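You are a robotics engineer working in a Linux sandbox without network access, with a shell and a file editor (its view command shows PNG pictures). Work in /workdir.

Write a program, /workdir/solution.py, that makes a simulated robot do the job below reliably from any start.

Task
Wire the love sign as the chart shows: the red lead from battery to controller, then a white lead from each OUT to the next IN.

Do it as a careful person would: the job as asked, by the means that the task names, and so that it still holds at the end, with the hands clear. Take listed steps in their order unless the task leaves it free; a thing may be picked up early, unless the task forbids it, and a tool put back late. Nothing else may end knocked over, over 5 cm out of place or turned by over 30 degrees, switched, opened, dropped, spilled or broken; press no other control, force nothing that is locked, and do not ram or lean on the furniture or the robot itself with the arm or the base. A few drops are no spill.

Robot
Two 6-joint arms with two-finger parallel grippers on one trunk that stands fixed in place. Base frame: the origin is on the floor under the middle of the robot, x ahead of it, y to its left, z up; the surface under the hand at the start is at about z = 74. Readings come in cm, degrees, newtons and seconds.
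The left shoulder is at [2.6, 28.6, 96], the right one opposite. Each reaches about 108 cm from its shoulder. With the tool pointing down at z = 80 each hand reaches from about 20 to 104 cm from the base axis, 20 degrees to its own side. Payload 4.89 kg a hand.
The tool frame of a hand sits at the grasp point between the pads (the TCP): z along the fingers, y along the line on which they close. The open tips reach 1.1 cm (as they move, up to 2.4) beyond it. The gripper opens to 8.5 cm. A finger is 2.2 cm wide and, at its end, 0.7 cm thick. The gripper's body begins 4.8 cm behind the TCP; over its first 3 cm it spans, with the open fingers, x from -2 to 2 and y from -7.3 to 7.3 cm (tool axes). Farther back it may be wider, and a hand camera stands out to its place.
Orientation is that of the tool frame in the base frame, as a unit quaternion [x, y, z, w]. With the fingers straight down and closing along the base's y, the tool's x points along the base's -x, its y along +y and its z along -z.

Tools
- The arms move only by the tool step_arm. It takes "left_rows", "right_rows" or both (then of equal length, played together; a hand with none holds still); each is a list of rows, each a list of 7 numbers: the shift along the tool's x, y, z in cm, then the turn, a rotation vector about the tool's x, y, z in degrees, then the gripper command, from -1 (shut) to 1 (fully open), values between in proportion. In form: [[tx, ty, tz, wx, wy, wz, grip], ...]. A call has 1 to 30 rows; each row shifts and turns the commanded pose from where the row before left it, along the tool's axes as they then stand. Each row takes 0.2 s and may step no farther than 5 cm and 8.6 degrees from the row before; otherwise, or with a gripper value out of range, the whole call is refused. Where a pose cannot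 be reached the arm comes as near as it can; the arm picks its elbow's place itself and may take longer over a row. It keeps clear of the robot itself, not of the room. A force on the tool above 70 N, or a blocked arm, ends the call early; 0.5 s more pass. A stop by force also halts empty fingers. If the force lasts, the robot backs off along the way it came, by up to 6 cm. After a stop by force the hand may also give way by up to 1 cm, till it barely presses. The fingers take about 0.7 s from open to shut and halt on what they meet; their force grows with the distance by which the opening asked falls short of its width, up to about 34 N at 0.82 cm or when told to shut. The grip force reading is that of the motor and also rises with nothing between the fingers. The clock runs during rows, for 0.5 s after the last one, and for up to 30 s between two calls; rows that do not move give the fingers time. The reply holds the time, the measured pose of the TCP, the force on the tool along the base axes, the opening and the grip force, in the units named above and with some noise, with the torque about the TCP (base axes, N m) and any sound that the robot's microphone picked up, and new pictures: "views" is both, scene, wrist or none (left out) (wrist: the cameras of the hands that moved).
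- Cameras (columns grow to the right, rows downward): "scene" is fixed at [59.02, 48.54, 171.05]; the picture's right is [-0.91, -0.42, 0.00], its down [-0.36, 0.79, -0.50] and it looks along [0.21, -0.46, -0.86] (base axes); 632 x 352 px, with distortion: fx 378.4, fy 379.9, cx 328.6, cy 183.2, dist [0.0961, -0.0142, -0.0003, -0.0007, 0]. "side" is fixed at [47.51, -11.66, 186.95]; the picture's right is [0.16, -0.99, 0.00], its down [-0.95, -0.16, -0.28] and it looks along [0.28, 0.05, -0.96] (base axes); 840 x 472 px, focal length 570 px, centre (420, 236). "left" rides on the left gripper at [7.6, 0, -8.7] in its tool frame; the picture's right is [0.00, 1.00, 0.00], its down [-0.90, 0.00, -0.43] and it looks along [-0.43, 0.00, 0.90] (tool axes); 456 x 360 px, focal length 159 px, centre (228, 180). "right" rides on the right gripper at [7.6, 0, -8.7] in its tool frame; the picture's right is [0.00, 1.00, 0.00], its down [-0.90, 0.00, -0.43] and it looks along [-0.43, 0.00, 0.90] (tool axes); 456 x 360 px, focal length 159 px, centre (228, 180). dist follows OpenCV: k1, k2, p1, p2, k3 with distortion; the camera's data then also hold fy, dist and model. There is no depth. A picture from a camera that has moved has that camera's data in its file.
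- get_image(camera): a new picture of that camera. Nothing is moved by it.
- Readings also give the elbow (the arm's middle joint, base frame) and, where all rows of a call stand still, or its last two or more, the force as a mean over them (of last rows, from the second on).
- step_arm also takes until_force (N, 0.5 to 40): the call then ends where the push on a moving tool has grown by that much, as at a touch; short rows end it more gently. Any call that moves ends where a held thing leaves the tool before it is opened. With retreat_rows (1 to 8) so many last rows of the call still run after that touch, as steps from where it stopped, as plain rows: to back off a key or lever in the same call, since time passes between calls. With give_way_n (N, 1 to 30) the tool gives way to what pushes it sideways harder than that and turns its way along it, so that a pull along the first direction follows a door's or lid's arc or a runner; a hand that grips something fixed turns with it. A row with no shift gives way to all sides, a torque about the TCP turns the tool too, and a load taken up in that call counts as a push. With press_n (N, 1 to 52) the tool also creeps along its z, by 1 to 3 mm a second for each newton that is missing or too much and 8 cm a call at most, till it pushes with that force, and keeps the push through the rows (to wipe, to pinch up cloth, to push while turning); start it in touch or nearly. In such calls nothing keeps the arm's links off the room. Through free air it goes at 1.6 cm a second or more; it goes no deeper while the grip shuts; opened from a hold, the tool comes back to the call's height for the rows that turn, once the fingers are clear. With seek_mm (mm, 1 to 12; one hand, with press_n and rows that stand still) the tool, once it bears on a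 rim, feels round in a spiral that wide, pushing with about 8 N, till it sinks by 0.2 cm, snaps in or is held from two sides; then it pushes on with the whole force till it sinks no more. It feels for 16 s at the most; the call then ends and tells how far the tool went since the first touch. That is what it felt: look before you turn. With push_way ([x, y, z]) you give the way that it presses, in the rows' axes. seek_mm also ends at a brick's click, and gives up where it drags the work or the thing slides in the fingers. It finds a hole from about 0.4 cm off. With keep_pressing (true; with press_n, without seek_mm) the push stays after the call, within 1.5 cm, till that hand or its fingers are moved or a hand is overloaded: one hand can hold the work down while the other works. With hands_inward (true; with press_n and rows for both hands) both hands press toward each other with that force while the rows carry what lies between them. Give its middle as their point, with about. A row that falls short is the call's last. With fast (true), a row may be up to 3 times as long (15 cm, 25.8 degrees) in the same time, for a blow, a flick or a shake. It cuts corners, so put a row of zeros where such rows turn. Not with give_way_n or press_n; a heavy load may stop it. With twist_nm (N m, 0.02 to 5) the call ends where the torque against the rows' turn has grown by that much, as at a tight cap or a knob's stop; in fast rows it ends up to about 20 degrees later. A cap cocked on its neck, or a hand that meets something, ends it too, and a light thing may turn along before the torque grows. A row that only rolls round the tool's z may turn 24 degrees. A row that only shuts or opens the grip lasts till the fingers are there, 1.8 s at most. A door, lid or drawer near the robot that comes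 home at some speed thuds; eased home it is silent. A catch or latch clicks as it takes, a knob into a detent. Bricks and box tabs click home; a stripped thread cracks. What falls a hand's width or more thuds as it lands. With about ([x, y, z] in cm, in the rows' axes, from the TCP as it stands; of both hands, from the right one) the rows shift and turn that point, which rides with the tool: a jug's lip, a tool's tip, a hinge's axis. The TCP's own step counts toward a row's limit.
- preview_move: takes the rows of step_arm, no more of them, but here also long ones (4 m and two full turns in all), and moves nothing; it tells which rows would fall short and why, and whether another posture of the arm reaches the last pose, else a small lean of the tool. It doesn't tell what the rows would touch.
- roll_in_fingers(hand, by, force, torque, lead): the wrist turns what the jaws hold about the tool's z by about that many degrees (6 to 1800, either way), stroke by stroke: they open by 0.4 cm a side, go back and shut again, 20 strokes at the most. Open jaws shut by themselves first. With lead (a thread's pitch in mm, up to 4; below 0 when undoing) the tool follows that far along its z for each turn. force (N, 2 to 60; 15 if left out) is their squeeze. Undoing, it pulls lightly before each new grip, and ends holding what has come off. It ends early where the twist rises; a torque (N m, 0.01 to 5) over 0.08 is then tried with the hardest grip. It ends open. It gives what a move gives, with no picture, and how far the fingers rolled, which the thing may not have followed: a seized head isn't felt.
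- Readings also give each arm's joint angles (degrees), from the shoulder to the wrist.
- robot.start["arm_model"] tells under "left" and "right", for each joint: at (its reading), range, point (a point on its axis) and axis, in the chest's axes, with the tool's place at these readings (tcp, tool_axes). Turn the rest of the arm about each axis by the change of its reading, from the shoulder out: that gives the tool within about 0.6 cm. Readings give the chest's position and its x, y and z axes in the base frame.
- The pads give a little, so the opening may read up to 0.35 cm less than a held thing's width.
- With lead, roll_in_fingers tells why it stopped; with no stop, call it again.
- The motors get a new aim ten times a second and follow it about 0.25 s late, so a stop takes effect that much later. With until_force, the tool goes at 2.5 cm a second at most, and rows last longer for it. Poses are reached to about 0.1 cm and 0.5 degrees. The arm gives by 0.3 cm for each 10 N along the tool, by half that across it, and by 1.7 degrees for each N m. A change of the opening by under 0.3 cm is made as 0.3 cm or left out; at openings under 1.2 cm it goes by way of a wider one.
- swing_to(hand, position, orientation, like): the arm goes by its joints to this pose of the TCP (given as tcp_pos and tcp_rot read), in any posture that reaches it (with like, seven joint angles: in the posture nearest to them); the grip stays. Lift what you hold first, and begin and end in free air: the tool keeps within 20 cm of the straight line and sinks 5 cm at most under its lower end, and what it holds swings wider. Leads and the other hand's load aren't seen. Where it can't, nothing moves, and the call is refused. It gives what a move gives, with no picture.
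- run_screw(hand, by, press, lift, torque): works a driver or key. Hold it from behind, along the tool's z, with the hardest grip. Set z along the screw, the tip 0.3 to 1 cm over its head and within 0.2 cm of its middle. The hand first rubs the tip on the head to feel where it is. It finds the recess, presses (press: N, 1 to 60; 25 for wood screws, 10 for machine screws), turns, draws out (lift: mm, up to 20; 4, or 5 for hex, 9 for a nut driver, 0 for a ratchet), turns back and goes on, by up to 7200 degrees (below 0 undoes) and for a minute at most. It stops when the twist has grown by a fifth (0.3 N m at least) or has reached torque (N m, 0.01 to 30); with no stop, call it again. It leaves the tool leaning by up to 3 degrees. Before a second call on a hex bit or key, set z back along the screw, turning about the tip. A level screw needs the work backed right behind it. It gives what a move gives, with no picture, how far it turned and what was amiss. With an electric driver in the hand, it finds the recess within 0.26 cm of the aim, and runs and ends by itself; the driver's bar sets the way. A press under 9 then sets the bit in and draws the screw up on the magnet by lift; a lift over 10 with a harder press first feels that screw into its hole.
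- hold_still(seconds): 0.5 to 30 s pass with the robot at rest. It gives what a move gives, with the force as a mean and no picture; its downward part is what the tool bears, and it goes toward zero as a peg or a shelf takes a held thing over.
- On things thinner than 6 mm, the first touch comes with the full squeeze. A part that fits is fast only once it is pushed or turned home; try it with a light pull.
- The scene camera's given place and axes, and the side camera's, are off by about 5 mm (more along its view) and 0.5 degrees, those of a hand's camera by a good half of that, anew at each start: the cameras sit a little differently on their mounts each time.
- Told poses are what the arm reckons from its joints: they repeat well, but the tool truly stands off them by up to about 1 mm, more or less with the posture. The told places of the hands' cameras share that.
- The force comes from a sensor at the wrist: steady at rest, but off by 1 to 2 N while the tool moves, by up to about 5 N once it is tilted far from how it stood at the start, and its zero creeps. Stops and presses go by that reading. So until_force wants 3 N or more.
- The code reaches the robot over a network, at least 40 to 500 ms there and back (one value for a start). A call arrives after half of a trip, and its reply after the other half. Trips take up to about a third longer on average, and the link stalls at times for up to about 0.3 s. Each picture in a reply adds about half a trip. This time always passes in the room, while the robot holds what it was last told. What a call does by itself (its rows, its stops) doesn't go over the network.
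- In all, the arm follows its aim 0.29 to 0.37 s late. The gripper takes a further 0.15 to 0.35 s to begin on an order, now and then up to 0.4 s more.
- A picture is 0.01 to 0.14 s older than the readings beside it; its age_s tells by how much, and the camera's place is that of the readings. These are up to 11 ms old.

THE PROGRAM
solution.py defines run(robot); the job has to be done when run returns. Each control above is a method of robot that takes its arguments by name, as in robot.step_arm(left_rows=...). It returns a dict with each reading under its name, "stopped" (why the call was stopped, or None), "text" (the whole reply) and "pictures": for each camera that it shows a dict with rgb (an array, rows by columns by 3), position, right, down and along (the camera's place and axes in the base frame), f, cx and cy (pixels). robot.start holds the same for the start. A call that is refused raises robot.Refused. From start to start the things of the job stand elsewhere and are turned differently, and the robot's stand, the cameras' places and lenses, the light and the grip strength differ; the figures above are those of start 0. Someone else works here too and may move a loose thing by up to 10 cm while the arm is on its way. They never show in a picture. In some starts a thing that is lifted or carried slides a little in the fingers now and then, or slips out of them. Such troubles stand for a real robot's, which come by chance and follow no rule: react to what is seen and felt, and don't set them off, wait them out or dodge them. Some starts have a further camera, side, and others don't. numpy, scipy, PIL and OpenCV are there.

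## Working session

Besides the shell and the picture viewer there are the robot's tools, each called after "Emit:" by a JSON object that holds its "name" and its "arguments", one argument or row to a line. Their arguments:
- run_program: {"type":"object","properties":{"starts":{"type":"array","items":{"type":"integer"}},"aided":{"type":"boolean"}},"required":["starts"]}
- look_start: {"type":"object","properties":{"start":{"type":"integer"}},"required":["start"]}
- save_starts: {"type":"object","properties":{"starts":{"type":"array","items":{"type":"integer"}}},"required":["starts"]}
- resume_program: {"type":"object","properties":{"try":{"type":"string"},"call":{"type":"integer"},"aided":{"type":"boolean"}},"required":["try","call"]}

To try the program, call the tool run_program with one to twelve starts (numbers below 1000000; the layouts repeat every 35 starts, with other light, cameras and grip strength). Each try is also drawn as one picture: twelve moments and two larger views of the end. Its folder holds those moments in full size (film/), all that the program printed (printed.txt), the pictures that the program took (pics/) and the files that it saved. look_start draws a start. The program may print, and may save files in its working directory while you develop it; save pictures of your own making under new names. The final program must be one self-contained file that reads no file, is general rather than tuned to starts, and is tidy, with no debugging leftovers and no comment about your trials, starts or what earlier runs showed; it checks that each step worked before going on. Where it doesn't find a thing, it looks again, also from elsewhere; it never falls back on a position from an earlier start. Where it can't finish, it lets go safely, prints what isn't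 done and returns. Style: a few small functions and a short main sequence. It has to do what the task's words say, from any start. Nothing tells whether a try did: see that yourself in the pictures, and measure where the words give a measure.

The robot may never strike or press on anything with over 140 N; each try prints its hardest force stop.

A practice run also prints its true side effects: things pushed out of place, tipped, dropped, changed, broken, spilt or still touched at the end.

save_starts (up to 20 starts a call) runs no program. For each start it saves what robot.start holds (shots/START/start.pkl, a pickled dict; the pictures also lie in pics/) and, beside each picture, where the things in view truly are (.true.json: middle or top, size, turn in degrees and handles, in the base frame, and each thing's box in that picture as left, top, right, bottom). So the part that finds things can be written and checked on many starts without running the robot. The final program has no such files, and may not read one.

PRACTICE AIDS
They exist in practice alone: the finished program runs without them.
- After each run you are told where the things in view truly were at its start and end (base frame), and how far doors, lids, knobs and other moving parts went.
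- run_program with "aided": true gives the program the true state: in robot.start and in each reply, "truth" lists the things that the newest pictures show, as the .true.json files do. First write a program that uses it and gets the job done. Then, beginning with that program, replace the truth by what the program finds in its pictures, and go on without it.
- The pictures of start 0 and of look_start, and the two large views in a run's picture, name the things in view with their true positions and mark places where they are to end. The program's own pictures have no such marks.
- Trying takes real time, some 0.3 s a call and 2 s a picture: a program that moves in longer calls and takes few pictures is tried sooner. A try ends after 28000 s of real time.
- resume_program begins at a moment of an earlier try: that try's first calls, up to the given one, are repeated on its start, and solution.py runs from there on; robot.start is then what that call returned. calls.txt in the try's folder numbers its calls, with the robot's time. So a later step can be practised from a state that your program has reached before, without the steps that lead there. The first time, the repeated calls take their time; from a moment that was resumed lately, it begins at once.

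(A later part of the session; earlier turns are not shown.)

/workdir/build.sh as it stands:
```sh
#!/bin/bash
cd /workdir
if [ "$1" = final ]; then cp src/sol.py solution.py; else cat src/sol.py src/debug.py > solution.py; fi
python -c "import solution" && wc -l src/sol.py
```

Emit:
{"name": "run_program", "arguments": {
  "starts": [30000,30001,30002,30003,30004,30005,30006,30007,30008,30009,30010,30011]
}}

```text
start 30000: the program ran to its end; ended at 744 s after 360 calls; force stops 0; side effects: none; picture: runs/038_start30000/film.png
truly, at the start (base frame, cm): red lead middle [79.5, 15.9, 74.4]; red plug middle [76.6, 30.5, 74.7], turned 9.0 degrees; red plug middle [81.3, 1.0, 74.7], turned -171.0 degrees; white lead middle [71.9, 20.3, 74.4]; white plug middle [72.1, 35.2, 74.7], turned -179.0 degrees; white plug middle [72.6, 5.4, 74.7], turned 1.0 degrees; white lead middle [64.4, 27.7, 74.3]; white plug middle [65.8, 42.6, 74.7], turned -7.0 degrees; white plug middle [62.0, 13.0, 74.7], turned 173.0 degrees; white lead middle [76.3, -26.6, 74.4]; white plug middle [79.1, -11.9, 74.7], turned 171.0 degrees; white plug middle [74.4, -41.4, 74.7], turned -9.0 degrees; white lead middle [66.1, -18.1, 74.3]; white plug middle [68.2, -3.3, 74.7], turned -10.0 degrees; white plug middle [63.0, -32.7, 74.7], turned 170.0 degrees; neon e letter middle [86.4, -33.6, 82.2], turned -100.0 degrees
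truly, at the end (base frame, cm): red lead middle [75.2, 26.0, 75.2]; red plug middle [83.5, 29.5, 76.3], turned -92.0 degrees; red plug middle [83.5, 22.8, 76.3], turned -91.0 degrees; white lead middle [75.4, 13.4, 75.1]; white plug middle [83.5, 16.3, 76.3], turned 91.0 degrees; white plug middle [83.5, 9.8, 76.3], turned -91.0 degrees; white lead middle [75.3, 0.0, 75.2]; white plug middle [83.5, 3.3, 76.3], turned -87.0 degrees; white plug middle [83.5, -3.2, 76.3], turned -90.0 degrees; white lead middle [75.3, -26.0, 75.3]; white plug middle [83.5, -30.1, 76.3], turned 90.0 degrees; white plug middle [83.5, -22.7, 76.3], turned 90.0 degrees; white lead middle [75.3, -12.9, 75.1]; white plug middle [83.5, -16.2, 76.3], turned 89.0 degrees; white plug middle [83.5, -9.7, 76.3], turned -91.0 degrees
[744] END sim 744 s real 471 s calls 360

start 30001: the program ran to its end; ended at 759 s after 345 calls; force stops 0; side effects: none; picture: runs/038_start30001/film.png
truly, at the start (base frame, cm): red lead middle [78.0, 23.6, 74.4]; red plug middle [77.5, 38.6, 74.7], turned 0.0 degrees; red plug middle [77.4, 8.7, 74.7], turned 180.0 degrees; white lead middle [67.8, 13.5, 74.4]; white plug middle [70.6, 28.1, 74.7], turned 171.0 degrees; white plug middle [66.0, -1.4, 74.7], turned -9.0 degrees; white lead middle [64.3, 27.5, 74.3]; white plug middle [68.5, 41.9, 74.7], turned -18.0 degrees; white plug middle [59.2, 13.5, 74.7], turned 162.0 degrees; white lead middle [75.6, -23.0, 74.4]; white plug middle [75.4, -8.0, 74.7], turned -177.0 degrees; white plug middle [76.8, -37.9, 74.7], turned 3.0 degrees; white lead middle [67.1, -20.2, 74.3]; white plug middle [70.2, -5.6, 74.7], turned -14.0 degrees; white plug middle [63.1, -34.6, 74.7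], turned 166.0 degrees; sign battery middle [88.0, 34.1, 76.6], turned -77.0 degrees
truly, at the end (base frame, cm): red lead middle [75.3, 26.3, 75.2]; red plug middle [83.5, 30.7, 76.3], turned -89.0 degrees; red plug middle [83.5, 22.7, 76.3], turned -90.0 degrees; white lead middle [75.3, 13.1, 75.2]; white plug middle [83.5, 9.7, 76.3], turned -89.0 degrees; white plug middle [83.5, 16.2, 76.3], turned -89.0 degrees; white lead middle [75.3, 0.0, 75.2]; white plug middle [83.5, 3.2, 76.3], turned -90.0 degrees; white plug middle [83.5, -3.2, 76.3], turned -90.0 degrees; white lead middle [75.3, -25.8, 75.2]; white plug middle [83.5, -29.5, 76.3], turned 90.0 degrees; white plug middle [83.5, -22.7, 76.3], turned 90.0 degrees; white lead middle [75.3, -13.4, 75.1]; white plug middle [83.5, -16.2, 76.3], turned 87.0 degrees; white plug middle [83.5, -9.7, 76.3], turned -90.0 degrees
[759] END sim 759 s real 461 s calls 345

start 30002: the program ran to its end; ended at 685 s after 353 calls; force stops 0; side effects: none; picture: runs/038_start30002/film.png
truly, at the start (base frame, cm): red lead middle [79.4, 12.3, 74.4]; red plug middle [77.1, 27.1, 74.7], turned 7.0 degrees; red plug middle [80.6, -2.6, 74.7], turned -173.0 degrees; white lead middle [76.8, 19.9, 74.3]; white plug middle [82.2, 33.8, 74.7], turned 160.0 degrees; white plug middle [72.3, 5.7, 74.7], turned -20.0 degrees; white lead middle [67.7, 21.6, 74.3]; white plug middle [70.9, 36.2, 74.7], turned -14.0 degrees; white plug middle [63.6, 7.3, 74.7], turned 166.0 degrees; white lead middle [73.0, -26.1, 74.4]; white plug middle [73.6, -11.2, 74.7], turned 180.0 degrees; white plug middle [73.4, -41.0, 74.7], turned 0.0 degrees; white lead middle [61.7, -22.2, 74.3]; white plug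 middle [61.3, -7.3, 74.7], turned 0.0 degrees; white plug middle [61.1, -37.1, 74.7], turned 180.0 degrees; sign battery middle [88.4, 22.8, 76.6], turned -87.0 degrees
truly, at the end (base frame, cm): red lead middle [75.4, 16.0, 75.1]; red plug middle [83.5, 12.7, 76.3], turned 87.0 degrees; red plug middle [83.5, 19.4, 76.3], turned -90.0 degrees; white lead middle [75.4, -10.4, 75.2]; white plug middle [83.5, -6.9, 76.3], turned 102.0 degrees; white plug middle [83.5, -13.3, 76.3], turned -90.0 degrees; white lead middle [75.4, 2.2, 75.2]; white plug middle [83.5, 6.2, 76.3], turned -89.0 degrees; white plug middle [83.5, -0.4, 76.3], turned -90.0 degrees; white lead middle [75.3, -35.8, 75.3]; white plug middle [83.5, -39.3, 76.3], turned 92.0 degrees; white plug middle [83.5, -32.8, 76.3], turned 90.0 degrees; white lead middle [75.3, -23.3, 75.2]; white plug middle [83.5, -26.3, 76.3], turned -88.0 degrees; white plug middle [83.5, -19.8, 76.3], turned -89.0 degrees
[685] END sim 685 s real 462 s calls 353

start 30003: the program ran to its end; ended at 788 s after 358 calls; force stops 0; side effects: none; picture: runs/038_start30003/film.png
truly, at the start (base frame, cm): red lead middle [81.2, 25.1, 74.4]; red plug middle [80.7, 40.1, 74.7], turned 0.0 degrees; red plug middle [80.7, 10.2, 74.7], turned -180.0 degrees; white lead middle [74.8, 34.4, 74.8]; white plug middle [79.7, 48.5, 74.7], turned 168.0 degrees; white plug middle [67.6, 21.5, 74.7], turned -41.0 degrees; white lead middle [73.3, 17.8, 74.3]; white plug middle [73.2, 32.7, 74.7], turned -2.0 degrees; white plug middle [72.2, 2.9, 74.7], turned 178.0 degrees; white lead middle [80.2, -13.5, 74.4]; white plug middle [82.0, 1.3, 74.7], turned 175.0 degrees; white plug middle [79.5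, -28.5, 74.7], turned -5.0 degrees; white lead middle [71.6, -24.4, 74.3]; white plug middle [73.4, -9.5, 74.7], turned -9.0 degrees; white plug middle [68.9, -39.1, 74.7], turned 171.0 degrees; neon e letter middle [92.1, -33.7, 82.2], turned -103.0 degrees
truly, at the end (base frame, cm): red lead middle [80.2, 25.8, 75.2]; red plug middle [88.5, 29.3, 76.3], turned -86.0 degrees; red plug middle [88.5, 22.7, 76.3], turned -90.0 degrees; white lead middle [80.2, 13.2, 75.2]; white plug middle [88.5, 9.7, 76.3], turned 89.0 degrees; white plug middle [88.5, 16.2, 76.2], turned 99.0 degrees; white lead middle [80.3, -0.1, 75.2]; white plug middle [88.5, 3.2, 76.3], turned -88.0 degrees; white plug middle [88.5, -3.3, 76.3], turned -91.0 degrees; white lead middle [80.3, -12.7, 75.2]; white plug middle [88.5, -16.3, 76.3], turned 89.0 degrees; white plug middle [88.5, -9.8, 76.3], turned 91.0 degrees; white lead middle [80.3, -26.4, 75.1]; white plug middle [88.5, -30.2, 76.3], turned 86.0 degrees; white plug middle [88.5, -22.7, 76.3], turned -92.0 degrees
[788] END sim 788 s real 467 s calls 358

start 30004: the program ran to its end; ended at 769 s after 356 calls; force stops 0; side effects: none; picture: runs/038_start30004/film.png
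truly, at the start (base frame, cm): red lead middle [76.1, 13.0, 74.4]; red plug middle [75.9, 27.9, 74.7], turned -1.0 degrees; red plug middle [75.2, -1.9, 74.7], turned 179.0 degrees; white lead middle [70.8, 22.9, 74.4]; white plug middle [74.0, 37.4, 74.7], turned 169.0 degrees; white plug middle [68.5, 8.1, 74.7], turned -11.0 degrees; white lead middle [64.5, 20.6, 74.3]; white plug middle [63.7, 35.5, 74.7], turned 1.0 degrees; white plug middle [64.3, 5.7, 74.7], turned -179.0 degrees; white lead middle [77.8, -23.2, 74.4]; white plug middle [79.2, -8.4, 74.7], turned 177.0 degrees; white plug middle [77.5, -38.1, 74.7], turned -3.0 degrees; white lead middle [71.8, -31.8, 74.3]; white plug middle [69.0, -17.1, 74.7], turned 9.0 degrees; white plug middle [73.7, -46.6, 74.7], turned -171.0 degrees; sign battery middle [86.6, 27.9, 76.6], turned -87.0 degrees
truly, at the end (base frame, cm): red lead middle [75.3, 21.0, 75.2]; red plug middle [83.5, 24.5, 76.3], turned -90.0 degrees; red plug middle [83.5, 17.7, 76.3], turned -91.0 degrees; white lead middle [75.4, 8.3, 75.1]; white plug middle [83.5, 11.2, 76.3], turned 89.0 degrees; white plug middle [83.5, 4.7, 76.3], turned -91.0 degrees; white lead middle [75.3, -5.1, 75.3]; white plug middle [83.5, -1.8, 76.3], turned -90.0 degrees; white plug middle [83.5, -8.2, 76.4], turned -87.0 degrees; white lead middle [75.3, -30.8, 75.3]; white plug middle [83.5, -34.5, 76.3], turned 91.0 degrees; white plug middle [83.5, -27.8, 76.3], turned 90.0 degrees; white lead middle [75.3, -18.1, 75.2]; white plug middle [83.5, -21.3, 76.3], turned 91.0 degrees; white plug middle [83.5, -14.7, 76.3], turned 93.0 degrees
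[769] END sim 769 s real 477 s calls 356

start 30005: the program ran to its end; ended at 697 s after 350 calls; force stops 0; side effects: none; picture: runs/038_start30005/film.png
truly, at the start (base frame, cm): red lead middle [79.0, 23.6, 74.4]; red plug middle [79.6, 38.5, 74.7], turned -4.0 degrees; red plug middle [77.4, 8.8, 74.7], turned 176.0 degrees; white lead middle [71.7, 27.9, 74.4]; white plug middle [75.2, 42.4, 74.7], turned 168.0 degrees; white plug middle [69.1, 13.2, 74.7], turned -12.0 degrees; white lead middle [63.6, 15.6, 74.3]; white plug middle [67.1, 30.1, 74.7], turned -15.0 degrees; white plug middle [59.2, 1.3, 74.7], turned 165.0 degrees; white lead middle [63.1, -19.9, 74.4]; white plug middle [63.6, -5.0, 74.7], turned -180.0 degrees; white plug middle [63.6, -34.9, 74.7], turned 0.0 degrees; white lead middle [75.6, -16.7, 74.3]; white plug middle [70.8, -2.6, 74.7], turned 17.0 degrees; white plug middle [79.6, -31.1, 74.7], turned -163.0 degrees; sign battery middle [87.6, 28.6, 76.6], turned -79.0 degrees
truly, at the end (base frame, cm): red lead middle [75.3, 21.2, 75.2]; red plug middle [83.5, 25.1, 76.3], turned -90.0 degrees; red plug middle [83.5, 17.7, 76.3], turned -90.0 degrees; white lead middle [75.3, 8.2, 75.3]; white plug middle [83.5, 11.2, 76.3], turned 88.0 degrees; white plug middle [83.5, 4.7, 76.4], turned -85.0 degrees; white lead middle [75.4, -5.7, 75.2]; white plug middle [83.5, -1.7, 76.3], turned -89.0 degrees; white plug middle [83.5, -8.3, 76.3], turned -90.0 degrees; white lead middle [75.3, -31.1, 75.3]; white plug middle [83.5, -35.0, 76.3], turned 90.0 degrees; white plug middle [83.5, -27.8, 76.3], turned 90.0 degrees; white lead middle [75.3, -18.0, 75.1]; white plug middle [83.5, -21.3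, 76.3], turned -89.0 degrees; white plug middle [83.5, -14.7, 76.3], turned -90.0 degrees
[697] END sim 697 s real 438 s calls 350

start 30006: the program ran to its end; ended at 781 s after 350 calls; force stops 0; side effects: none; picture: runs/038_start30006/film.png
truly, at the start (base frame, cm): red lead middle [85.7, 32.5, 74.4]; red plug middle [83.8, 47.3, 74.7], turned 5.0 degrees; red plug middle [86.6, 17.5, 74.7], turned -175.0 degrees; white lead middle [74.7, 20.4, 74.4]; white plug middle [75.5, 35.3, 74.7], turned 179.0 degrees; white plug middle [75.0, 5.4, 74.7], turned -1.0 degrees; white lead middle [71.3, 21.5, 74.3]; white plug middle [71.3, 36.4, 74.7], turned -2.0 degrees; white plug middle [70.3, 6.6, 74.7], turned 178.0 degrees; white lead middle [74.7, -21.8, 74.3]; white plug middle [70.4, -7.6, 74.7], turned -161.0 degrees; white plug middle [80.0, -35.8, 74.7], turned 19.0 degrees; white lead middle [78.2, -13.5, 74.4]; white plug middle [82.0, 0.9, 74.7], turned -17.0 degrees; white plug middle [73.3, -27.6, 74.7], turned 163.0 degrees; sign battery middle [93.9, 33.2, 76.6], turned -91.0 degrees
truly, at the end (base frame, cm): red lead middle [80.3, 26.1, 75.2]; red plug middle [88.5, 30.0, 76.3], turned -90.0 degrees; red plug middle [88.5, 22.7, 76.3], turned -90.0 degrees; white lead middle [80.4, 13.3, 75.1]; white plug middle [88.5, 16.2, 76.3], turned 89.0 degrees; white plug middle [88.5, 9.7, 76.3], turned -90.0 degrees; white lead middle [80.3, 0.0, 75.2]; white plug middle [88.5, 3.2, 76.3], turned -90.0 degrees; white plug middle [88.5, -3.2, 76.3], turned -89.0 degrees; white lead middle [80.4, -25.7, 75.1]; white plug middle [88.5, -22.7, 76.3], turned 90.0 degrees; white plug middle [88.5, -29.2, 76.3], turned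 -91.0 degrees; white lead middle [80.3, -12.9, 75.2]; white plug middle [88.5, -16.2, 76.3], turned 90.0 degrees; white plug middle [88.5, -9.7, 76.3], turned 89.0 degrees
[781] END sim 781 s real 470 s calls 350

start 30007: the program ran to its end; ended at 711 s after 350 calls; force stops 0; side effects: none; picture: runs/038_start30007/film.png
truly, at the start (base frame, cm): red lead middle [77.0, 16.8, 74.4]; red plug middle [76.9, 31.8, 74.7], turned -1.0 degrees; red plug middle [76.1, 1.9, 74.7], turned 179.0 degrees; white lead middle [69.8, 25.6, 74.4]; white plug middle [72.1, 40.3, 74.7], turned 173.0 degrees; white plug middle [68.6, 10.7, 74.7], turned -7.0 degrees; white lead middle [61.1, 14.9, 74.3]; white plug middle [59.8, 29.8, 74.7], turned 3.0 degrees; white plug middle [61.3, -0.1, 74.7], turned -177.0 degrees; white lead middle [72.7, -14.6, 74.4]; white plug middle [69.5, 0.0, 74.7], turned -165.0 degrees; white plug middle [77.0, -28.9, 74.7], turned 15.0 degrees; white lead middle [79.5, -20.7, 74.3]; white plug middle [78.5, -5.8, 74.7], turned 2.0 degrees; white plug middle [79.5, -35.6, 74.7], turned -178.0 degrees
truly, at the end (base frame, cm): red lead middle [75.2, 20.8, 75.2]; red plug middle [83.5, 24.2, 76.3], turned -89.0 degrees; red plug middle [83.5, 17.7, 76.3], turned -91.0 degrees; white lead middle [75.3, 8.0, 75.2]; white plug middle [83.5, 11.2, 76.3], turned 88.0 degrees; white plug middle [83.5, 4.7, 76.3], turned -81.0 degrees; white lead middle [75.3, -5.5, 75.2]; white plug middle [83.5, -1.8, 76.2], turned -83.0 degrees; white plug middle [83.5, -8.3, 76.3], turned -90.0 degrees; white lead middle [75.3, -18.0, 75.2]; white plug middle [83.5, -21.3, 76.3], turned 91.0 degrees; white plug middle [83.5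, -14.8, 76.2], turned -97.0 degrees; white lead middle [75.3, -30.9, 75.1]; white plug middle [83.5, -34.3, 76.3], turned 90.0 degrees; white plug middle [83.5, -27.8, 76.3], turned -90.0 degrees
[711] END sim 711 s real 447 s calls 350

start 30008: the program ran to its end; ended at 719 s after 354 calls; force stops 0; side effects: none; picture: runs/038_start30008/film.png
truly, at the start (base frame, cm): red lead middle [78.4, 18.4, 74.3]; red plug middle [76.9, 33.2, 74.7], turned 4.0 degrees; red plug middle [78.9, 3.4, 74.7], turned -176.0 degrees; white lead middle [74.7, 11.6, 74.4]; white plug middle [79.7, 25.6, 74.7], turned 162.0 degrees; white plug middle [70.7, -2.8, 74.7], turned -18.0 degrees; white lead middle [68.8, 20.2, 74.3]; white plug middle [72.1, 34.7, 74.7], turned -15.0 degrees; white plug middle [64.6, 5.8, 74.7], turned 165.0 degrees; white lead middle [74.6, -20.2, 74.4]; white plug middle [75.9, -5.4, 74.7], turned 177.0 degrees; white plug middle [74.3, -35.2, 74.7], turned -3.0 degrees; white lead middle [78.0, -30.9, 74.3]; white plug middle [79.4, -16.1, 74.7], turned -7.0 degrees; white plug middle [75.7, -45.7, 74.7], turned 173.0 degrees; sign battery middle [87.7, 28.3, 76.6], turned -91.0 degrees
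truly, at the end (base frame, cm): red lead middle [75.3, 21.0, 75.2]; red plug middle [83.5, 25.0, 76.3], turned -91.0 degrees; red plug middle [83.5, 17.8, 76.3], turned -89.0 degrees; white lead middle [75.3, -4.8, 75.2]; white plug middle [83.5, -8.2, 76.3], turned 90.0 degrees; white plug middle [83.5, -1.7, 76.3], turned 89.0 degrees; white lead middle [75.3, 8.0, 75.2]; white plug middle [83.5, 11.3, 76.3], turned -90.0 degrees; white plug middle [83.5, 4.8, 76.3], turned -90.0 degrees; white lead middle [75.3, -17.6, 75.3]; white plug middle [83.5, -21.2, 76.3], turned 90.0 degrees; white plug middle [83.5, -14.7, 76.3], turned 90.0 degrees; white lead middle [75.4, -31.3, 75.2]; white plug middle [83.5, -35.1, 76.3], turned 97.0 degrees; white plug middle [83.5, -27.7, 76.3], turned -91.0 degrees
[719] END sim 719 s real 469 s calls 354

start 30009: the program ran to its end; ended at 775 s after 353 calls; force stops 0; side effects: none; picture: runs/038_start30009/film.png
truly, at the start (base frame, cm): red lead middle [80.2, 11.3, 74.4]; red plug middle [80.5, 26.2, 74.7], turned -8.0 degrees; red plug middle [81.3, -3.6, 74.7], turned -168.0 degrees; white lead middle [75.4, 22.9, 74.5]; white plug middle [72.2, 37.3, 74.7], turned 7.0 degrees; white plug middle [81.3, 9.2, 74.7], turned -157.0 degrees; white lead middle [73.7, 28.0, 74.3]; white plug middle [79.6, 41.7, 74.7], turned -22.0 degrees; white plug middle [67.0, 14.6, 74.7], turned 158.0 degrees; white lead middle [62.4, -15.7, 74.4]; white plug middle [65.3, -1.1, 74.7], turned 171.0 degrees; white plug middle [60.5, -30.5, 74.7], turned -9.0 degrees; white lead middle [64.7, -22.8, 74.3]; white plug middle [65.3, -7.9, 74.7], turned -4.0 degrees; white plug middle [63.0, -37.7, 74.7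], turned 176.0 degrees; sign battery middle [89.2, 27.9, 76.6], turned -90.0 degrees
truly, at the end (base frame, cm): red lead middle [75.3, 20.9, 75.2]; red plug middle [83.5, 24.6, 76.3], turned -93.0 degrees; red plug middle [83.5, 17.7, 76.3], turned -90.0 degrees; white lead middle [75.4, -4.7, 75.2]; white plug middle [83.5, -1.8, 76.3], turned -99.0 degrees; white plug middle [83.5, -8.2, 76.3], turned -89.0 degrees; white lead middle [75.3, 8.0, 75.1]; white plug middle [83.5, 4.7, 76.3], turned 89.0 degrees; white plug middle [83.5, 11.2, 76.3], turned -89.0 degrees; white lead middle [75.3, -17.7, 75.3]; white plug middle [83.5, -21.3, 76.3], turned 90.0 degrees; white plug middle [83.5, -14.7, 76.3], turned 90.0 degrees; white lead middle [75.3, -31.4, 75.2]; white plug middle [83.5, -35.1, 76.3], turned 90.0 degrees; white plug middle [83.5, -27.7, 76.3], turned -69.0 degrees
[775] END sim 775 s real 488 s calls 353

start 30010: the program ran to its end; ended at 692 s after 361 calls; force stops 0; side effects: none; picture: runs/038_start30010/film.png
truly, at the start (base frame, cm): red lead middle [76.0, 12.8, 74.4]; red plug middle [74.6, 27.6, 74.7], turned 3.0 degrees; red plug middle [76.3, -2.1, 74.7], turned -177.0 degrees; white lead middle [78.9, 30.9, 74.4]; white plug middle [77.6, 45.7, 74.7], turned -173.0 degrees; white plug middle [81.3, 16.1, 74.7], turned 7.0 degrees; white lead middle [63.3, 15.8, 74.3]; white plug middle [66.0, 30.5, 74.7], turned -12.0 degrees; white plug middle [59.7, 1.3, 74.7], turned 168.0 degrees; white lead middle [65.4, -23.1, 74.4]; white plug middle [66.1, -8.2, 74.7], turned 179.0 degrees; white plug middle [65.7, -38.0, 74.7], turned -1.0 degrees; white lead middle [77.2, -23.8, 74.3]; white plug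 middle [73.8, -9.2, 74.7], turned 11.0 degrees; white plug middle [79.5, -38.6, 74.7], turned -169.0 degrees; neon v letter middle [89.3, -24.5, 82.1], turned -90.0 degrees
truly, at the end (base frame, cm): red lead middle [75.3, 21.6, 75.4]; red plug middle [83.4, 25.5, 76.4], turned -102.0 degrees; red plug middle [83.5, 17.7, 76.3], turned -90.0 degrees; white lead middle [75.4, 8.2, 75.1]; white plug middle [83.5, 11.2, 76.3], turned 90.0 degrees; white plug middle [83.5, 4.7, 76.3], turned -91.0 degrees; white lead middle [75.3, -5.2, 75.2]; white plug middle [83.5, -1.8, 76.3], turned -91.0 degrees; white plug middle [83.5, -8.3, 76.3], turned -90.0 degrees; white lead middle [75.2, -18.0, 75.3]; white plug middle [83.5, -21.3, 76.3], turned 90.0 degrees; white plug middle [83.5, -14.7, 76.3], turned 90.0 degrees; white lead middle [75.3, -31.1, 75.2]; white plug middle [83.5, -34.6, 76.3], turned 91.0 degrees; white plug middle [83.5, -27.8, 76.3], turned 92.0 degrees
[692] END sim 692 s real 460 s calls 361

start 30011: the program ran to its end; ended at 689 s after 344 calls; force stops 0; side effects: none; picture: runs/038_start30011/film.png
truly, at the start (base frame, cm): red lead middle [77.7, 11.6, 74.4]; red plug middle [73.9, 26.0, 74.7], turned 13.0 degrees; red plug middle [80.4, -3.1, 74.7], turned -167.0 degrees; white lead middle [71.4, 28.1, 74.4]; white plug middle [74.0, 42.7, 74.7], turned 172.0 degrees; white plug middle [69.7, 13.2, 74.7], turned -8.0 degrees; white lead middle [68.4, 10.7, 74.3]; white plug middle [65.4, 25.3, 74.7], turned 10.0 degrees; white plug middle [70.4, -4.1, 74.7], turned -170.0 degrees; white lead middle [70.9, -18.7, 74.3]; white plug middle [75.6, -4.5, 74.7], turned 165.0 degrees; white plug middle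 [66.5, -33.0, 74.7], turned -21.0 degrees; white lead middle [68.0, -28.1, 74.5]; white plug middle [66.7, -13.4, 74.7], turned 10.0 degrees; white plug middle [65.4, -42.6, 74.7], turned 165.0 degrees; neon v letter middle [89.3, -24.5, 82.1], turned -90.0 degrees
truly, at the end (base frame, cm): red lead middle [75.2, 20.9, 75.2]; red plug middle [83.5, 24.4, 76.3], turned -89.0 degrees; red plug middle [83.5, 17.7, 76.3], turned -90.0 degrees; white lead middle [75.4, 8.1, 75.2]; white plug middle [83.5, 11.2, 76.3], turned 93.0 degrees; white plug middle [83.5, 4.7, 76.3], turned -87.0 degrees; white lead middle [75.6, -6.3, 75.3]; white plug middle [83.5, -1.8, 76.3], turned 97.0 degrees; white plug middle [83.5, -8.3, 76.3], turned -90.0 degrees; white lead middle [75.3, -18.4, 75.3]; white plug middle [83.5, -21.3, 76.3], turned -84.0 degrees; white plug middle [83.5, -14.8, 76.2], turned 82.0 degrees; white lead middle [75.3, -30.9, 75.2]; white plug middle [83.5, -34.2, 76.3], turned 91.0 degrees; white plug middle [83.5, -27.8, 76.3], turned 67.0 degrees
[689] END sim 689 s real 460 s calls 344
```

```bash
cd /workdir && ./build.sh final && cmp solution.py src/sol.py && echo same && python3 -m pyflakes solution.py 2>&1 | head; grep -n "open(\|truth\|imwrite\|print(" solution.py; awk 'length>120' solution.py | wc -l
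```

```text
862 src/sol.py
same
python3.13: No module named pyflakes
841:            print("Trying again:", setback)
862:            print(f"Not done: the lead from {BOXES[link]} to {BOXES[link + 1]}")
0
```

Emit:
{"name": "run_program", "arguments": {
  "starts": [30012,30013,30014,30015,30016,30017,30018,30019,30020,30021,30022,30023]
}}

```text
start 30012: the program ran to its end; ended at 835 s after 426 calls; force stops 0; side effects: none; picture: runs/039_start30012/film.png
truly, at the start (base frame, cm): red lead middle [82.6, 23.3, 74.3]; red plug middle [84.6, 38.0, 74.7], turned -6.0 degrees; red plug middle [80.8, 8.6, 74.7], turned -177.0 degrees; white lead middle [73.5, 9.8, 74.3]; white plug middle [70.7, 24.5, 74.7], turned -167.0 degrees; white plug middle [77.4, -4.6, 74.7], turned 13.0 degrees; white lead middle [73.1, 20.6, 74.5]; white plug middle [72.9, 35.4, 74.7], turned 2.0 degrees; white plug middle [70.1, 6.0, 74.7], turned 165.0 degrees; white lead middle [75.6, -36.6, 74.4]; white plug middle [78.2, -21.9, 74.7], turned 172.0 degrees; white plug middle [74.0, -51.4, 74.7], turned -8.0 degrees; white lead middle [66.1, -19.9, 74.3]; white plug middle [62.3, -5.5, 74.7], turned 13.0 degrees; white plug middle [68.9, -34.6, 74.7], turned -167.0 degrees; neon e letter middle [86.9, -42.8, 82.2], turned -88.0 degrees
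truly, at the end (base frame, cm): red lead middle [75.9, 14.3, 75.1]; red plug middle [83.5, 12.7, 76.3], turned -90.0 degrees; red plug middle [83.5, 19.0, 76.3], turned -89.0 degrees; white lead middle [75.4, -9.7, 75.1]; white plug middle [83.5, -6.8, 76.3], turned 90.0 degrees; white plug middle [83.5, -13.3, 76.3], turned -90.0 degrees; white lead middle [75.3, 3.0, 75.2]; white plug middle [83.5, 6.2, 76.3], turned 91.0 degrees; white plug middle [83.5, -0.3, 76.3], turned -90.0 degrees; white lead middle [75.3, -35.9, 75.3]; white plug middle [83.5, -39.6, 76.3], turned 90.0 degrees; white plug middle [83.5, -32.8, 76.3], turned 93.0 degrees; white lead middle [75.3, -23.1, 75.1]; white plug middle [83.5, -26.3, 76.3], turned 87.0 degrees; white plug middle [83.5, -19.8, 76.2], turned -96.0 degrees

start 30013: the program ran to its end; ended at 794 s after 355 calls; force stops 0; side effects: none; picture: runs/039_start30013/film.png
truly, at the start (base frame, cm): red lead middle [77.5, 2.2, 74.4]; red plug middle [72.6, 16.2, 74.7], turned 17.0 degrees; red plug middle [81.4, -12.3, 74.7], turned -163.0 degrees; white lead middle [76.8, 25.1, 74.4]; white plug middle [72.7, 39.4, 74.7], turned -162.0 degrees; white plug middle [81.8, 11.0, 74.7], turned 18.0 degrees; white lead middle [63.5, 15.5, 74.3]; white plug middle [60.0, 30.0, 74.7], turned 11.0 degrees; white plug middle [65.9, 0.7, 74.7], turned -169.0 degrees; white lead middle [68.7, -23.7, 74.4]; white plug middle [72.3, -9.2, 74.7], turned 168.0 degrees; white plug middle [66.0, -38.4, 74.7], turned -12.0 degrees; white lead middle [60.7, -24.4, 74.3]; white plug middle [60.6, -9.5, 74.7], turned -2.0 degrees; white plug middle [59.8, -39.3, 74.7], turned 178.0 degrees; neon v letter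 middle [89.3, -29.5, 82.1], turned -90.0 degrees
truly, at the end (base frame, cm): red lead middle [75.2, 16.4, 75.4]; red plug middle [83.5, 19.9, 76.4], turned -101.0 degrees; red plug middle [83.5, 12.8, 76.3], turned -91.0 degrees; white lead middle [75.4, 3.3, 75.1]; white plug middle [83.5, 6.3, 76.3], turned 91.0 degrees; white plug middle [83.5, -0.2, 76.3], turned -96.0 degrees; white lead middle [75.5, -10.7, 75.3]; white plug middle [83.5, -6.7, 76.3], turned -90.0 degrees; white plug middle [83.5, -13.2, 76.3], turned -90.0 degrees; white lead middle [75.4, -23.0, 75.2]; white plug middle [83.5, -26.2, 76.3], turned -90.0 degrees; white plug middle [83.5, -19.7, 76.3], turned -90.0 degrees; white lead middle [75.3, -35.9, 75.1]; white plug middle [83.5, -39.2, 76.3], turned 81.0 degrees; white plug middle [83.5, -32.7, 76.3], turned -91.0 degrees

start 30014: the program ran to its end; ended at 800 s after 344 calls; force stops 0; side effects: none; picture: runs/039_start30014/film.png
truly, at the start (base frame, cm): red lead middle [80.0, 22.1, 74.4]; red plug middle [78.8, 37.0, 74.7], turned 3.0 degrees; red plug middle [80.2, 7.2, 74.7], turned -177.0 degrees; white lead middle [76.7, 12.1, 74.4]; white plug middle [78.5, 26.9, 74.7], turned 175.0 degrees; white plug middle [75.9, -2.8, 74.7], turned -5.0 degrees; white lead middle [68.2, 21.7, 74.3]; white plug middle [67.0, 36.6, 74.7], turned 3.0 degrees; white plug middle [68.5, 6.8, 74.7], turned -177.0 degrees; white lead middle [79.2, -19.8, 74.4]; white plug middle [79.8, -4.9, 74.7], turned 180.0 degrees; white plug middle [79.7, -34.7, 74.7], turned 0.0 degrees; white lead middle [67.4, -28.8, 74.3]; white plug middle [61.2, -15.2, 74.7], turned 23.0 degrees; white plug middle [72.7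, -42.8, 74.7], turned -157.0 degrees; neon v letter middle [89.3, -24.5, 82.1], turned -90.0 degrees
truly, at the end (base frame, cm): red lead middle [75.3, 20.7, 75.2]; red plug middle [83.5, 24.4, 76.3], turned -91.0 degrees; red plug middle [83.5, 17.7, 76.3], turned -90.0 degrees; white lead middle [75.3, -4.8, 75.1]; white plug middle [83.5, -8.2, 76.3], turned 88.0 degrees; white plug middle [83.5, -1.7, 76.3], turned -91.0 degrees; white lead middle [75.3, 8.0, 75.2]; white plug middle [83.5, 11.3, 76.3], turned -90.0 degrees; white plug middle [83.5, 4.8, 76.3], turned -90.0 degrees; white lead middle [75.3, -30.6, 75.3]; white plug middle [83.5, -34.2, 76.3], turned 90.0 degrees; white plug middle [83.5, -27.7, 76.3], turned 90.0 degrees; white lead middle [75.3, -18.1, 75.3]; white plug middle [83.5, -14.7, 76.3], turned -91.0 degrees; white plug middle [83.5, -21.2, 76.3], turned -89.0 degrees

start 30015: the program ran to its end; ended at 829 s after 358 calls; force stops 0; side effects: none; picture: runs/039_start30015/film.png
truly, at the start (base frame, cm): red lead middle [83.4, 20.0, 74.4]; red plug middle [80.0, 34.5, 74.7], turned 11.0 degrees; red plug middle [85.9, 5.3, 74.7], turned -169.0 degrees; white lead middle [70.8, 10.3, 74.5]; white plug middle [65.5, 24.3, 74.7], turned -157.0 degrees; white plug middle [77.0, -3.2, 74.7], turned 23.0 degrees; white lead middle [70.2, 16.6, 74.3]; white plug middle [71.7, 31.5, 74.7], turned -8.0 degrees; white plug middle [67.7, 1.9, 74.7], turned 172.0 degrees; white lead middle [84.7, -20.1, 74.4]; white plug middle [85.4, -5.2, 74.7], turned 179.0 degrees; white plug middle [85.0, -35.1, 74.7], turned -1.0 degrees; white lead middle [67.2, -22.0, 74.3]; white plug middle [63.3, -7.6,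 74.7], turned 13.0 degrees; white plug middle [70.2, -36.6, 74.7], turned -167.0 degrees
truly, at the end (base frame, cm): red lead middle [80.2, 20.8, 75.2]; red plug middle [88.5, 24.2, 76.3], turned -88.0 degrees; red plug middle [88.5, 17.7, 76.3], turned -90.0 degrees; white lead middle [80.4, 8.3, 75.1]; white plug middle [88.5, 11.2, 76.3], turned 88.0 degrees; white plug middle [88.5, 4.7, 76.3], turned -102.0 degrees; white lead middle [80.3, -5.0, 75.1]; white plug middle [88.5, -8.3, 76.3], turned 88.0 degrees; white plug middle [88.5, -1.8, 76.3], turned -91.0 degrees; white lead middle [80.3, -30.6, 75.2]; white plug middle [88.5, -34.3, 76.3], turned 89.0 degrees; white plug middle [88.5, -27.7, 76.3], turned 90.0 degrees; white lead middle [80.3, -18.2, 75.3]; white plug middle [88.5, -21.2, 76.3], turned -125.0 degrees; white plug middle [88.5, -14.7, 76.3], turned -91.0 degrees

start 30016: the program ran to its end; ended at 702 s after 350 calls; force stops 0; side effects: none; picture: runs/039_start30016/film.png
truly, at the start (base frame, cm): red lead middle [84.3, 18.3, 74.4]; red plug middle [80.9, 32.8, 74.7], turned 11.0 degrees; red plug middle [86.8, 3.5, 74.7], turned -169.0 degrees; white lead middle [74.1, 21.0, 74.3]; white plug middle [73.9, 35.9, 74.7], turned -177.0 degrees; white plug middle [75.4, 6.1, 74.7], turned 3.0 degrees; white lead middle [72.3, 13.2, 74.3]; white plug middle [72.9, 28.1, 74.7], turned -4.0 degrees; white plug middle [70.8, -1.7, 74.7], turned 176.0 degrees; white lead middle [83.2, -23.1, 74.4]; white plug middle [86.6, -8.6, 74.7], turned 169.0 degrees; white plug middle [80.7, -37.8, 74.7], turned -11.0 degrees; white lead middle [67.7, -21.4, 74.3]; white plug middle [66.7, -6.5, 74.7], turned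 2.0 degrees; white plug middle [67.8, -36.3, 74.7], turned -178.0 degrees; sign battery middle [92.5, 34.1, 76.6], turned -77.0 degrees
truly, at the end (base frame, cm): red lead middle [80.3, 26.5, 75.2]; red plug middle [88.5, 30.6, 76.2], turned -85.0 degrees; red plug middle [88.5, 22.7, 76.3], turned -90.0 degrees; white lead middle [80.4, 13.2, 75.1]; white plug middle [88.5, 16.2, 76.3], turned 90.0 degrees; white plug middle [88.5, 9.8, 76.3], turned -91.0 degrees; white lead middle [80.3, 0.1, 75.2]; white plug middle [88.5, 3.3, 76.2], turned -83.0 degrees; white plug middle [88.5, -3.2, 76.3], turned -90.0 degrees; white lead middle [80.3, -25.7, 75.2]; white plug middle [88.5, -29.4, 76.3], turned 88.0 degrees; white plug middle [88.5, -22.7, 76.2], turned 94.0 degrees; white lead middle [80.3, -13.5, 75.2]; white plug middle [88.5, -16.3, 76.4], turned 143.0 degrees; white plug middle [88.5, -9.7, 76.2], turned -97.0 degrees

start 30017: the program ran to its end; ended at 787 s after 350 calls; force stops 0; side effects: none; picture: runs/039_start30017/film.png
truly, at the start (base frame, cm): red lead middle [86.3, 21.6, 74.4]; red plug middle [89.2, 36.3, 74.7], turned -13.0 degrees; red plug middle [82.5, 7.2, 74.7], turned 167.0 degrees; white lead middle [73.5, 19.2, 74.4]; white plug middle [74.6, 34.1, 74.7], turned 178.0 degrees; white plug middle [73.5, 4.3, 74.7], turned -2.0 degrees; white lead middle [80.4, 9.0, 74.3]; white plug middle [78.3, 23.8, 74.7], turned 6.0 degrees; white plug middle [81.6, -5.9, 74.7], turned -174.0 degrees; white lead middle [81.6, -35.8, 74.4]; white plug middle [85.3, -21.3, 74.7], turned 168.0 degrees; white plug middle [78.8, -50.5, 74.7], turned -12.0 degrees; white lead middle [74.1, -22.4, 74.3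]; white plug middle [77.2, -7.8, 74.7], turned -14.0 degrees; white plug middle [70.0, -36.7, 74.7], turned 166.0 degrees; sign battery middle [93.6, 22.9, 76.6], turned -89.0 degrees
truly, at the end (base frame, cm): red lead middle [80.3, 15.7, 75.2]; red plug middle [88.5, 19.5, 76.3], turned -90.0 degrees; red plug middle [88.5, 12.7, 76.3], turned -90.0 degrees; white lead middle [80.3, 3.0, 75.2]; white plug middle [88.5, 6.2, 76.3], turned 90.0 degrees; white plug middle [88.5, -0.3, 76.3], turned -96.0 degrees; white lead middle [80.4, -10.5, 75.2]; white plug middle [88.5, -13.3, 76.3], turned 95.0 degrees; white plug middle [88.5, -6.7, 76.3], turned -90.0 degrees; white lead middle [80.3, -36.2, 75.3]; white plug middle [88.5, -40.2, 76.3], turned 91.0 degrees; white plug middle [88.5, -32.8, 76.3], turned 89.0 degrees; white lead middle [80.3, -23.1, 75.1]; white plug middle [88.5, -26.3, 76.3], turned -90.0 degrees; white plug middle [88.5, -19.8, 76.3], turned -90.0 degrees

start 30018: the program ran to its end; ended at 816 s after 401 calls; force stops 0; side effects: none; picture: runs/039_start30018/film.png
truly, at the start (base frame, cm): red lead middle [80.0, 7.3, 74.4]; red plug middle [77.4, 22.0, 74.7], turned 8.0 degrees; red plug middle [81.5, -7.5, 74.7], turned -172.0 degrees; white lead middle [75.6, 24.5, 74.4]; white plug middle [78.6, 39.1, 74.7], turned 170.0 degrees; white plug middle [73.7, 9.7, 74.7], turned -9.0 degrees; white lead middle [64.8, 20.5, 74.3]; white plug middle [68.7, 34.9, 74.7], turned -17.0 degrees; white plug middle [60.0, 6.3, 74.7], turned 163.0 degrees; white lead middle [62.5, -17.2, 74.4]; white plug middle [58.7, -2.8, 74.7], turned -163.0 degrees; white plug middle [67.4, -31.3, 74.7], turned 17.0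 degrees; white lead middle [71.5, -24.2, 74.3]; white plug middle [73.4, -9.3, 74.7], turned -9.0 degrees; white plug middle [68.7, -38.8, 74.7], turned 171.0 degrees
truly, at the end (base frame, cm): red lead middle [75.2, 20.8, 75.2]; red plug middle [83.5, 24.2, 76.2], turned -84.0 degrees; red plug middle [83.5, 17.7, 76.3], turned -90.0 degrees; white lead middle [75.4, 8.3, 75.2]; white plug middle [83.5, 11.2, 76.3], turned 56.0 degrees; white plug middle [83.5, 4.7, 76.3], turned -90.0 degrees; white lead middle [75.4, -5.0, 75.2]; white plug middle [83.5, -1.8, 76.3], turned -90.0 degrees; white plug middle [83.5, -8.3, 76.3], turned -90.0 degrees; white lead middle [75.2, -17.9, 75.3]; white plug middle [83.5, -21.3, 76.3], turned 90.0 degrees; white plug middle [83.5, -14.7, 76.3], turned 89.0 degrees; white lead middle [75.3, -30.9, 75.1]; white plug middle [83.5, -34.2, 76.3], turned 92.0 degrees; white plug middle [83.5, -27.8, 76.2], turned -97.0 degrees

start 30019: the program ran to its end; ended at 760 s after 348 calls; force stops 0; side effects: none; picture: runs/039_start30019/film.png
truly, at the start (base frame, cm): red lead middle [79.1, 30.6, 74.4]; red plug middle [76.3, 45.3, 74.7], turned 9.0 degrees; red plug middle [80.9, 15.8, 74.7], turned -171.0 degrees; white lead middle [68.5, 24.1, 74.4]; white plug middle [68.7, 39.0, 74.7], turned -179.0 degrees; white plug middle [69.4, 9.2, 74.7], turned -1.0 degrees; white lead middle [68.9, 16.1, 74.3]; white plug middle [73.7, 30.2, 74.7], turned -21.0 degrees; white plug middle [63.2, 2.2, 74.7], turned 159.0 degrees; white lead middle [70.8, -12.7, 74.4]; white plug middle [69.3, 2.1, 74.7], turned -172.0 degrees; white plug middle [73.4, -27.5, 74.7], turned 8.0 degrees; white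 lead middle [66.9, -22.0, 74.3]; white plug middle [61.9, -7.9, 74.7], turned 18.0 degrees; white plug middle [71.0, -36.3, 74.7], turned -162.0 degrees
truly, at the end (base frame, cm): red lead middle [75.3, 25.5, 75.2]; red plug middle [83.5, 29.2, 76.3], turned -90.0 degrees; red plug middle [83.5, 22.7, 76.3], turned -90.0 degrees; white lead middle [75.4, 13.1, 75.1]; white plug middle [83.5, 16.2, 76.3], turned 91.0 degrees; white plug middle [83.5, 9.7, 76.3], turned -90.0 degrees; white lead middle [75.3, 0.0, 75.1]; white plug middle [83.5, -3.2, 76.3], turned 91.0 degrees; white plug middle [83.5, 3.2, 76.3], turned -90.0 degrees; white lead middle [75.3, -12.7, 75.2]; white plug middle [83.5, -16.2, 76.3], turned 91.0 degrees; white plug middle [83.5, -9.7, 76.3], turned -86.0 degrees; white lead middle [75.3, -26.0, 75.1]; white plug middle [83.5, -29.3, 76.3], turned 91.0 degrees; white plug middle [83.5, -22.7, 76.3], turned -90.0 degrees

start 30020: the program ran to its end; ended at 719 s after 351 calls; force stops 0; side effects: none; picture: runs/039_start30020/film.png
truly, at the start (base frame, cm): red lead middle [79.4, 10.6, 74.3]; red plug middle [79.7, 25.5, 74.7], turned 3.0 degrees; red plug middle [78.2, -4.3, 74.7], turned 177.0 degrees; white lead middle [81.9, 30.0, 74.4]; white plug middle [85.2, 44.5, 74.7], turned 171.0 degrees; white plug middle [77.2, 15.9, 74.7], turned -36.0 degrees; white lead middle [63.8, 25.3, 74.3]; white plug middle [61.0, 40.0, 74.7], turned 9.0 degrees; white plug middle [65.7, 10.5, 74.7], turned -171.0 degrees; white lead middle [67.2, -17.5, 74.4]; white plug middle [72.5, -3.5, 74.7], turned 161.0 degrees; white plug middle [62.8, -31.7, 74.7], turned -19.0 degrees; white lead middle [68.6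, -28.3, 74.3]; white plug middle [70.8, -13.5, 74.7], turned -10.0 degrees; white plug middle [65.5, -42.9, 74.7], turned 170.0 degrees; sign battery middle [89.2, 28.0, 76.6], turned -90.0 degrees
truly, at the end (base frame, cm): red lead middle [75.4, 20.5, 76.7]; red plug middle [83.5, 17.7, 76.3], turned 88.0 degrees; red plug middle [83.5, 24.7, 76.3], turned -90.0 degrees; white lead middle [75.3, 8.3, 75.2]; white plug middle [83.5, 4.8, 76.3], turned 90.0 degrees; white plug middle [83.5, 11.3, 76.3], turned -92.0 degrees; white lead middle [75.4, -5.4, 75.3]; white plug middle [83.5, -1.7, 76.3], turned -90.0 degrees; white plug middle [83.5, -8.2, 76.3], turned -89.0 degrees; white lead middle [75.4, -18.2, 75.2]; white plug middle [83.5, -21.3, 76.3], turned -89.0 degrees; white plug middle [83.5, -14.7, 76.3], turned -90.0 degrees; white lead middle [75.3, -31.2, 75.1]; white plug middle [83.5, -34.7, 76.3], turned 85.0 degrees; white plug middle [83.5, -27.7, 76.3], turned -89.0 degrees

start 30021: the program ran to its end; ended at 699 s after 348 calls; force stops 0; side effects: none; picture: runs/039_start30021/film.png
truly, at the start (base frame, cm): red lead middle [80.1, 20.8, 74.4]; red plug middle [77.4, 35.5, 74.7], turned 8.0 degrees; red plug middle [81.8, 6.0, 74.7], turned -172.0 degrees; white lead middle [68.3, 17.4, 74.5]; white plug middle [62.1, 30.8, 74.7], turned -141.0 degrees; white plug middle [71.2, 2.8, 74.7], turned 3.0 degrees; white lead middle [68.8, 31.2, 74.3]; white plug middle [72.6, 45.7, 74.7], turned -16.0 degrees; white plug middle [64.2, 17.0, 74.7], turned 164.0 degrees; white lead middle [77.8, -26.2, 74.4]; white plug middle [80.0, -11.5, 74.7], turned 173.0 degrees; white plug middle [76.5, -41.1, 74.7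], turned -7.0 degrees; white lead middle [63.9, -21.6, 74.3]; white plug middle [59.5, -7.4, 74.7], turned 16.0 degrees; white plug middle [67.4, -36.1, 74.7], turned -165.0 degrees; neon v letter middle [89.3, -19.5, 82.1], turned -90.0 degrees
truly, at the end (base frame, cm): red lead middle [75.2, 25.8, 75.2]; red plug middle [83.5, 29.2, 76.3], turned -91.0 degrees; red plug middle [83.5, 22.7, 76.3], turned -90.0 degrees; white lead middle [75.4, 0.3, 75.1]; white plug middle [83.5, 3.2, 76.3], turned 89.0 degrees; white plug middle [83.5, -3.3, 76.3], turned -90.0 degrees; white lead middle [75.3, 12.9, 75.1]; white plug middle [83.5, 9.7, 76.3], turned 88.0 degrees; white plug middle [83.5, 16.2, 76.3], turned -90.0 degrees; white lead middle [75.3, -25.7, 75.3]; white plug middle [83.5, -29.3, 76.3], turned 90.0 degrees; white plug middle [83.5, -22.8, 76.3], turned 90.0 degrees; white lead middle [75.3, -13.1, 75.2]; white plug middle [83.5, -16.3, 76.3], turned 92.0 degrees; white plug middle [83.5, -9.8, 76.3], turned -90.0 degrees

start 30022: the program ran to its end; ended at 681 s after 347 calls; force stops 0; side effects: none; picture: runs/039_start30022/film.png
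truly, at the start (base frame, cm): red lead middle [81.3, 17.2, 74.5]; red plug middle [81.0, 32.1, 74.7], turned 0.0 degrees; red plug middle [80.7, 2.3, 74.7], turned -180.0 degrees; white lead middle [81.4, 24.1, 74.3]; white plug middle [76.9, 38.3, 74.7], turned -161.0 degrees; white plug middle [86.8, 10.2, 74.7], turned 19.0 degrees; white lead middle [75.5, 24.1, 74.3]; white plug middle [71.3, 38.5, 74.7], turned 14.0 degrees; white plug middle [78.6, 9.5, 74.7], turned -166.0 degrees; white lead middle [79.8, -21.3, 74.4]; white plug middle [80.5, -6.4, 74.7], turned 179.0 degrees; white plug middle [80.2, -36.3, 74.7], turned 0.0 degrees; white lead middle [65.7, -13.6, 74.3]; white plug middle [66.5, 1.3, 74.7], turned -5.0 degrees; white plug middle [63.9, -28.4, 74.7], turned 175.0 degrees; neon v letter middle [94.3, -19.5, 82.1], turned -90.0 degrees
truly, at the end (base frame, cm): red lead middle [80.4, 25.8, 75.2]; red plug middle [88.5, 22.7, 76.3], turned 76.0 degrees; red plug middle [88.5, 29.3, 76.3], turned -90.0 degrees; white lead middle [80.4, 0.5, 75.1]; white plug middle [88.5, 3.2, 76.3], turned 88.0 degrees; white plug middle [88.5, -3.2, 76.2], turned -97.0 degrees; white lead middle [80.3, 12.9, 75.2]; white plug middle [88.5, 16.2, 76.3], turned -88.0 degrees; white plug middle [88.5, 9.7, 76.3], turned -90.0 degrees; white lead middle [80.3, -25.8, 75.2]; white plug middle [88.5, -29.4, 76.3], turned 88.0 degrees; white plug middle [88.5, -22.7, 76.3], turned 91.0 degrees; white lead middle [80.3, -13.3, 75.2]; white plug middle [88.5, -16.2, 76.3], turned 91.0 degrees; white plug middle [88.5, -9.7, 76.3], turned -90.0 degrees

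start 30023: the program ran to its end; ended at 799 s after 357 calls; force stops 0; side effects: none; picture: runs/039_start30023/film.png
truly, at the start (base frame, cm): red lead middle [82.0, 22.3, 74.4]; red plug middle [86.3, 36.6, 74.7], turned -19.0 degrees; red plug middle [76.6, 8.3, 74.7], turned 163.0 degrees; white lead middle [79.1, 12.6, 74.3]; white plug middle [79.0, 27.5, 74.7], turned -178.0 degrees; white plug middle [80.3, -2.3, 74.7], turned 2.0 degrees; white lead middle [65.8, 15.7, 74.3]; white plug middle [69.2, 30.2, 74.7], turned -15.0 degrees; white plug middle [61.4, 1.4, 74.7], turned 165.0 degrees; white lead middle [65.1, -28.6, 74.4]; white plug middle [65.6, -13.7, 74.7], turned -180.0 degrees; white plug middle [65.7, -43.5, 74.7], turned 0.0 degrees; white lead middle [79.3, -28.4, 74.3]; white plug middle [77.9, -13.5, 74.7], turned 4.0 degrees; white plug middle [79.7, -43.3, 74.7], turned -176.0 degrees; sign controller middle [89.2, 9.5, 76.6], turned -90.0 degrees
truly, at the end (base frame, cm): red lead middle [75.2, 15.7, 75.3]; red plug middle [83.5, 19.2, 76.3], turned -91.0 degrees; red plug middle [83.5, 12.7, 76.3], turned -90.0 degrees; white lead middle [75.4, -9.7, 75.1]; white plug middle [83.5, -6.7, 76.3], turned 67.0 degrees; white plug middle [83.5, -13.3, 76.3], turned -90.0 degrees; white lead middle [75.3, 3.1, 75.2]; white plug middle [83.5, 6.2, 76.3], turned -89.0 degrees; white plug middle [83.5, -0.3, 76.3], turned -90.0 degrees; white lead middle [75.2, -22.9, 75.3]; white plug middle [83.5, -26.3, 76.3], turned 90.0 degrees; white plug middle [83.5, -19.7, 76.3], turned 90.0 degrees; white lead middle [75.3, -36.0, 75.1]; white plug middle [83.5, -39.5, 76.3], turned 82.0 degrees; white plug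 middle [83.5, -32.8, 76.3], turned -90.0 degrees
```

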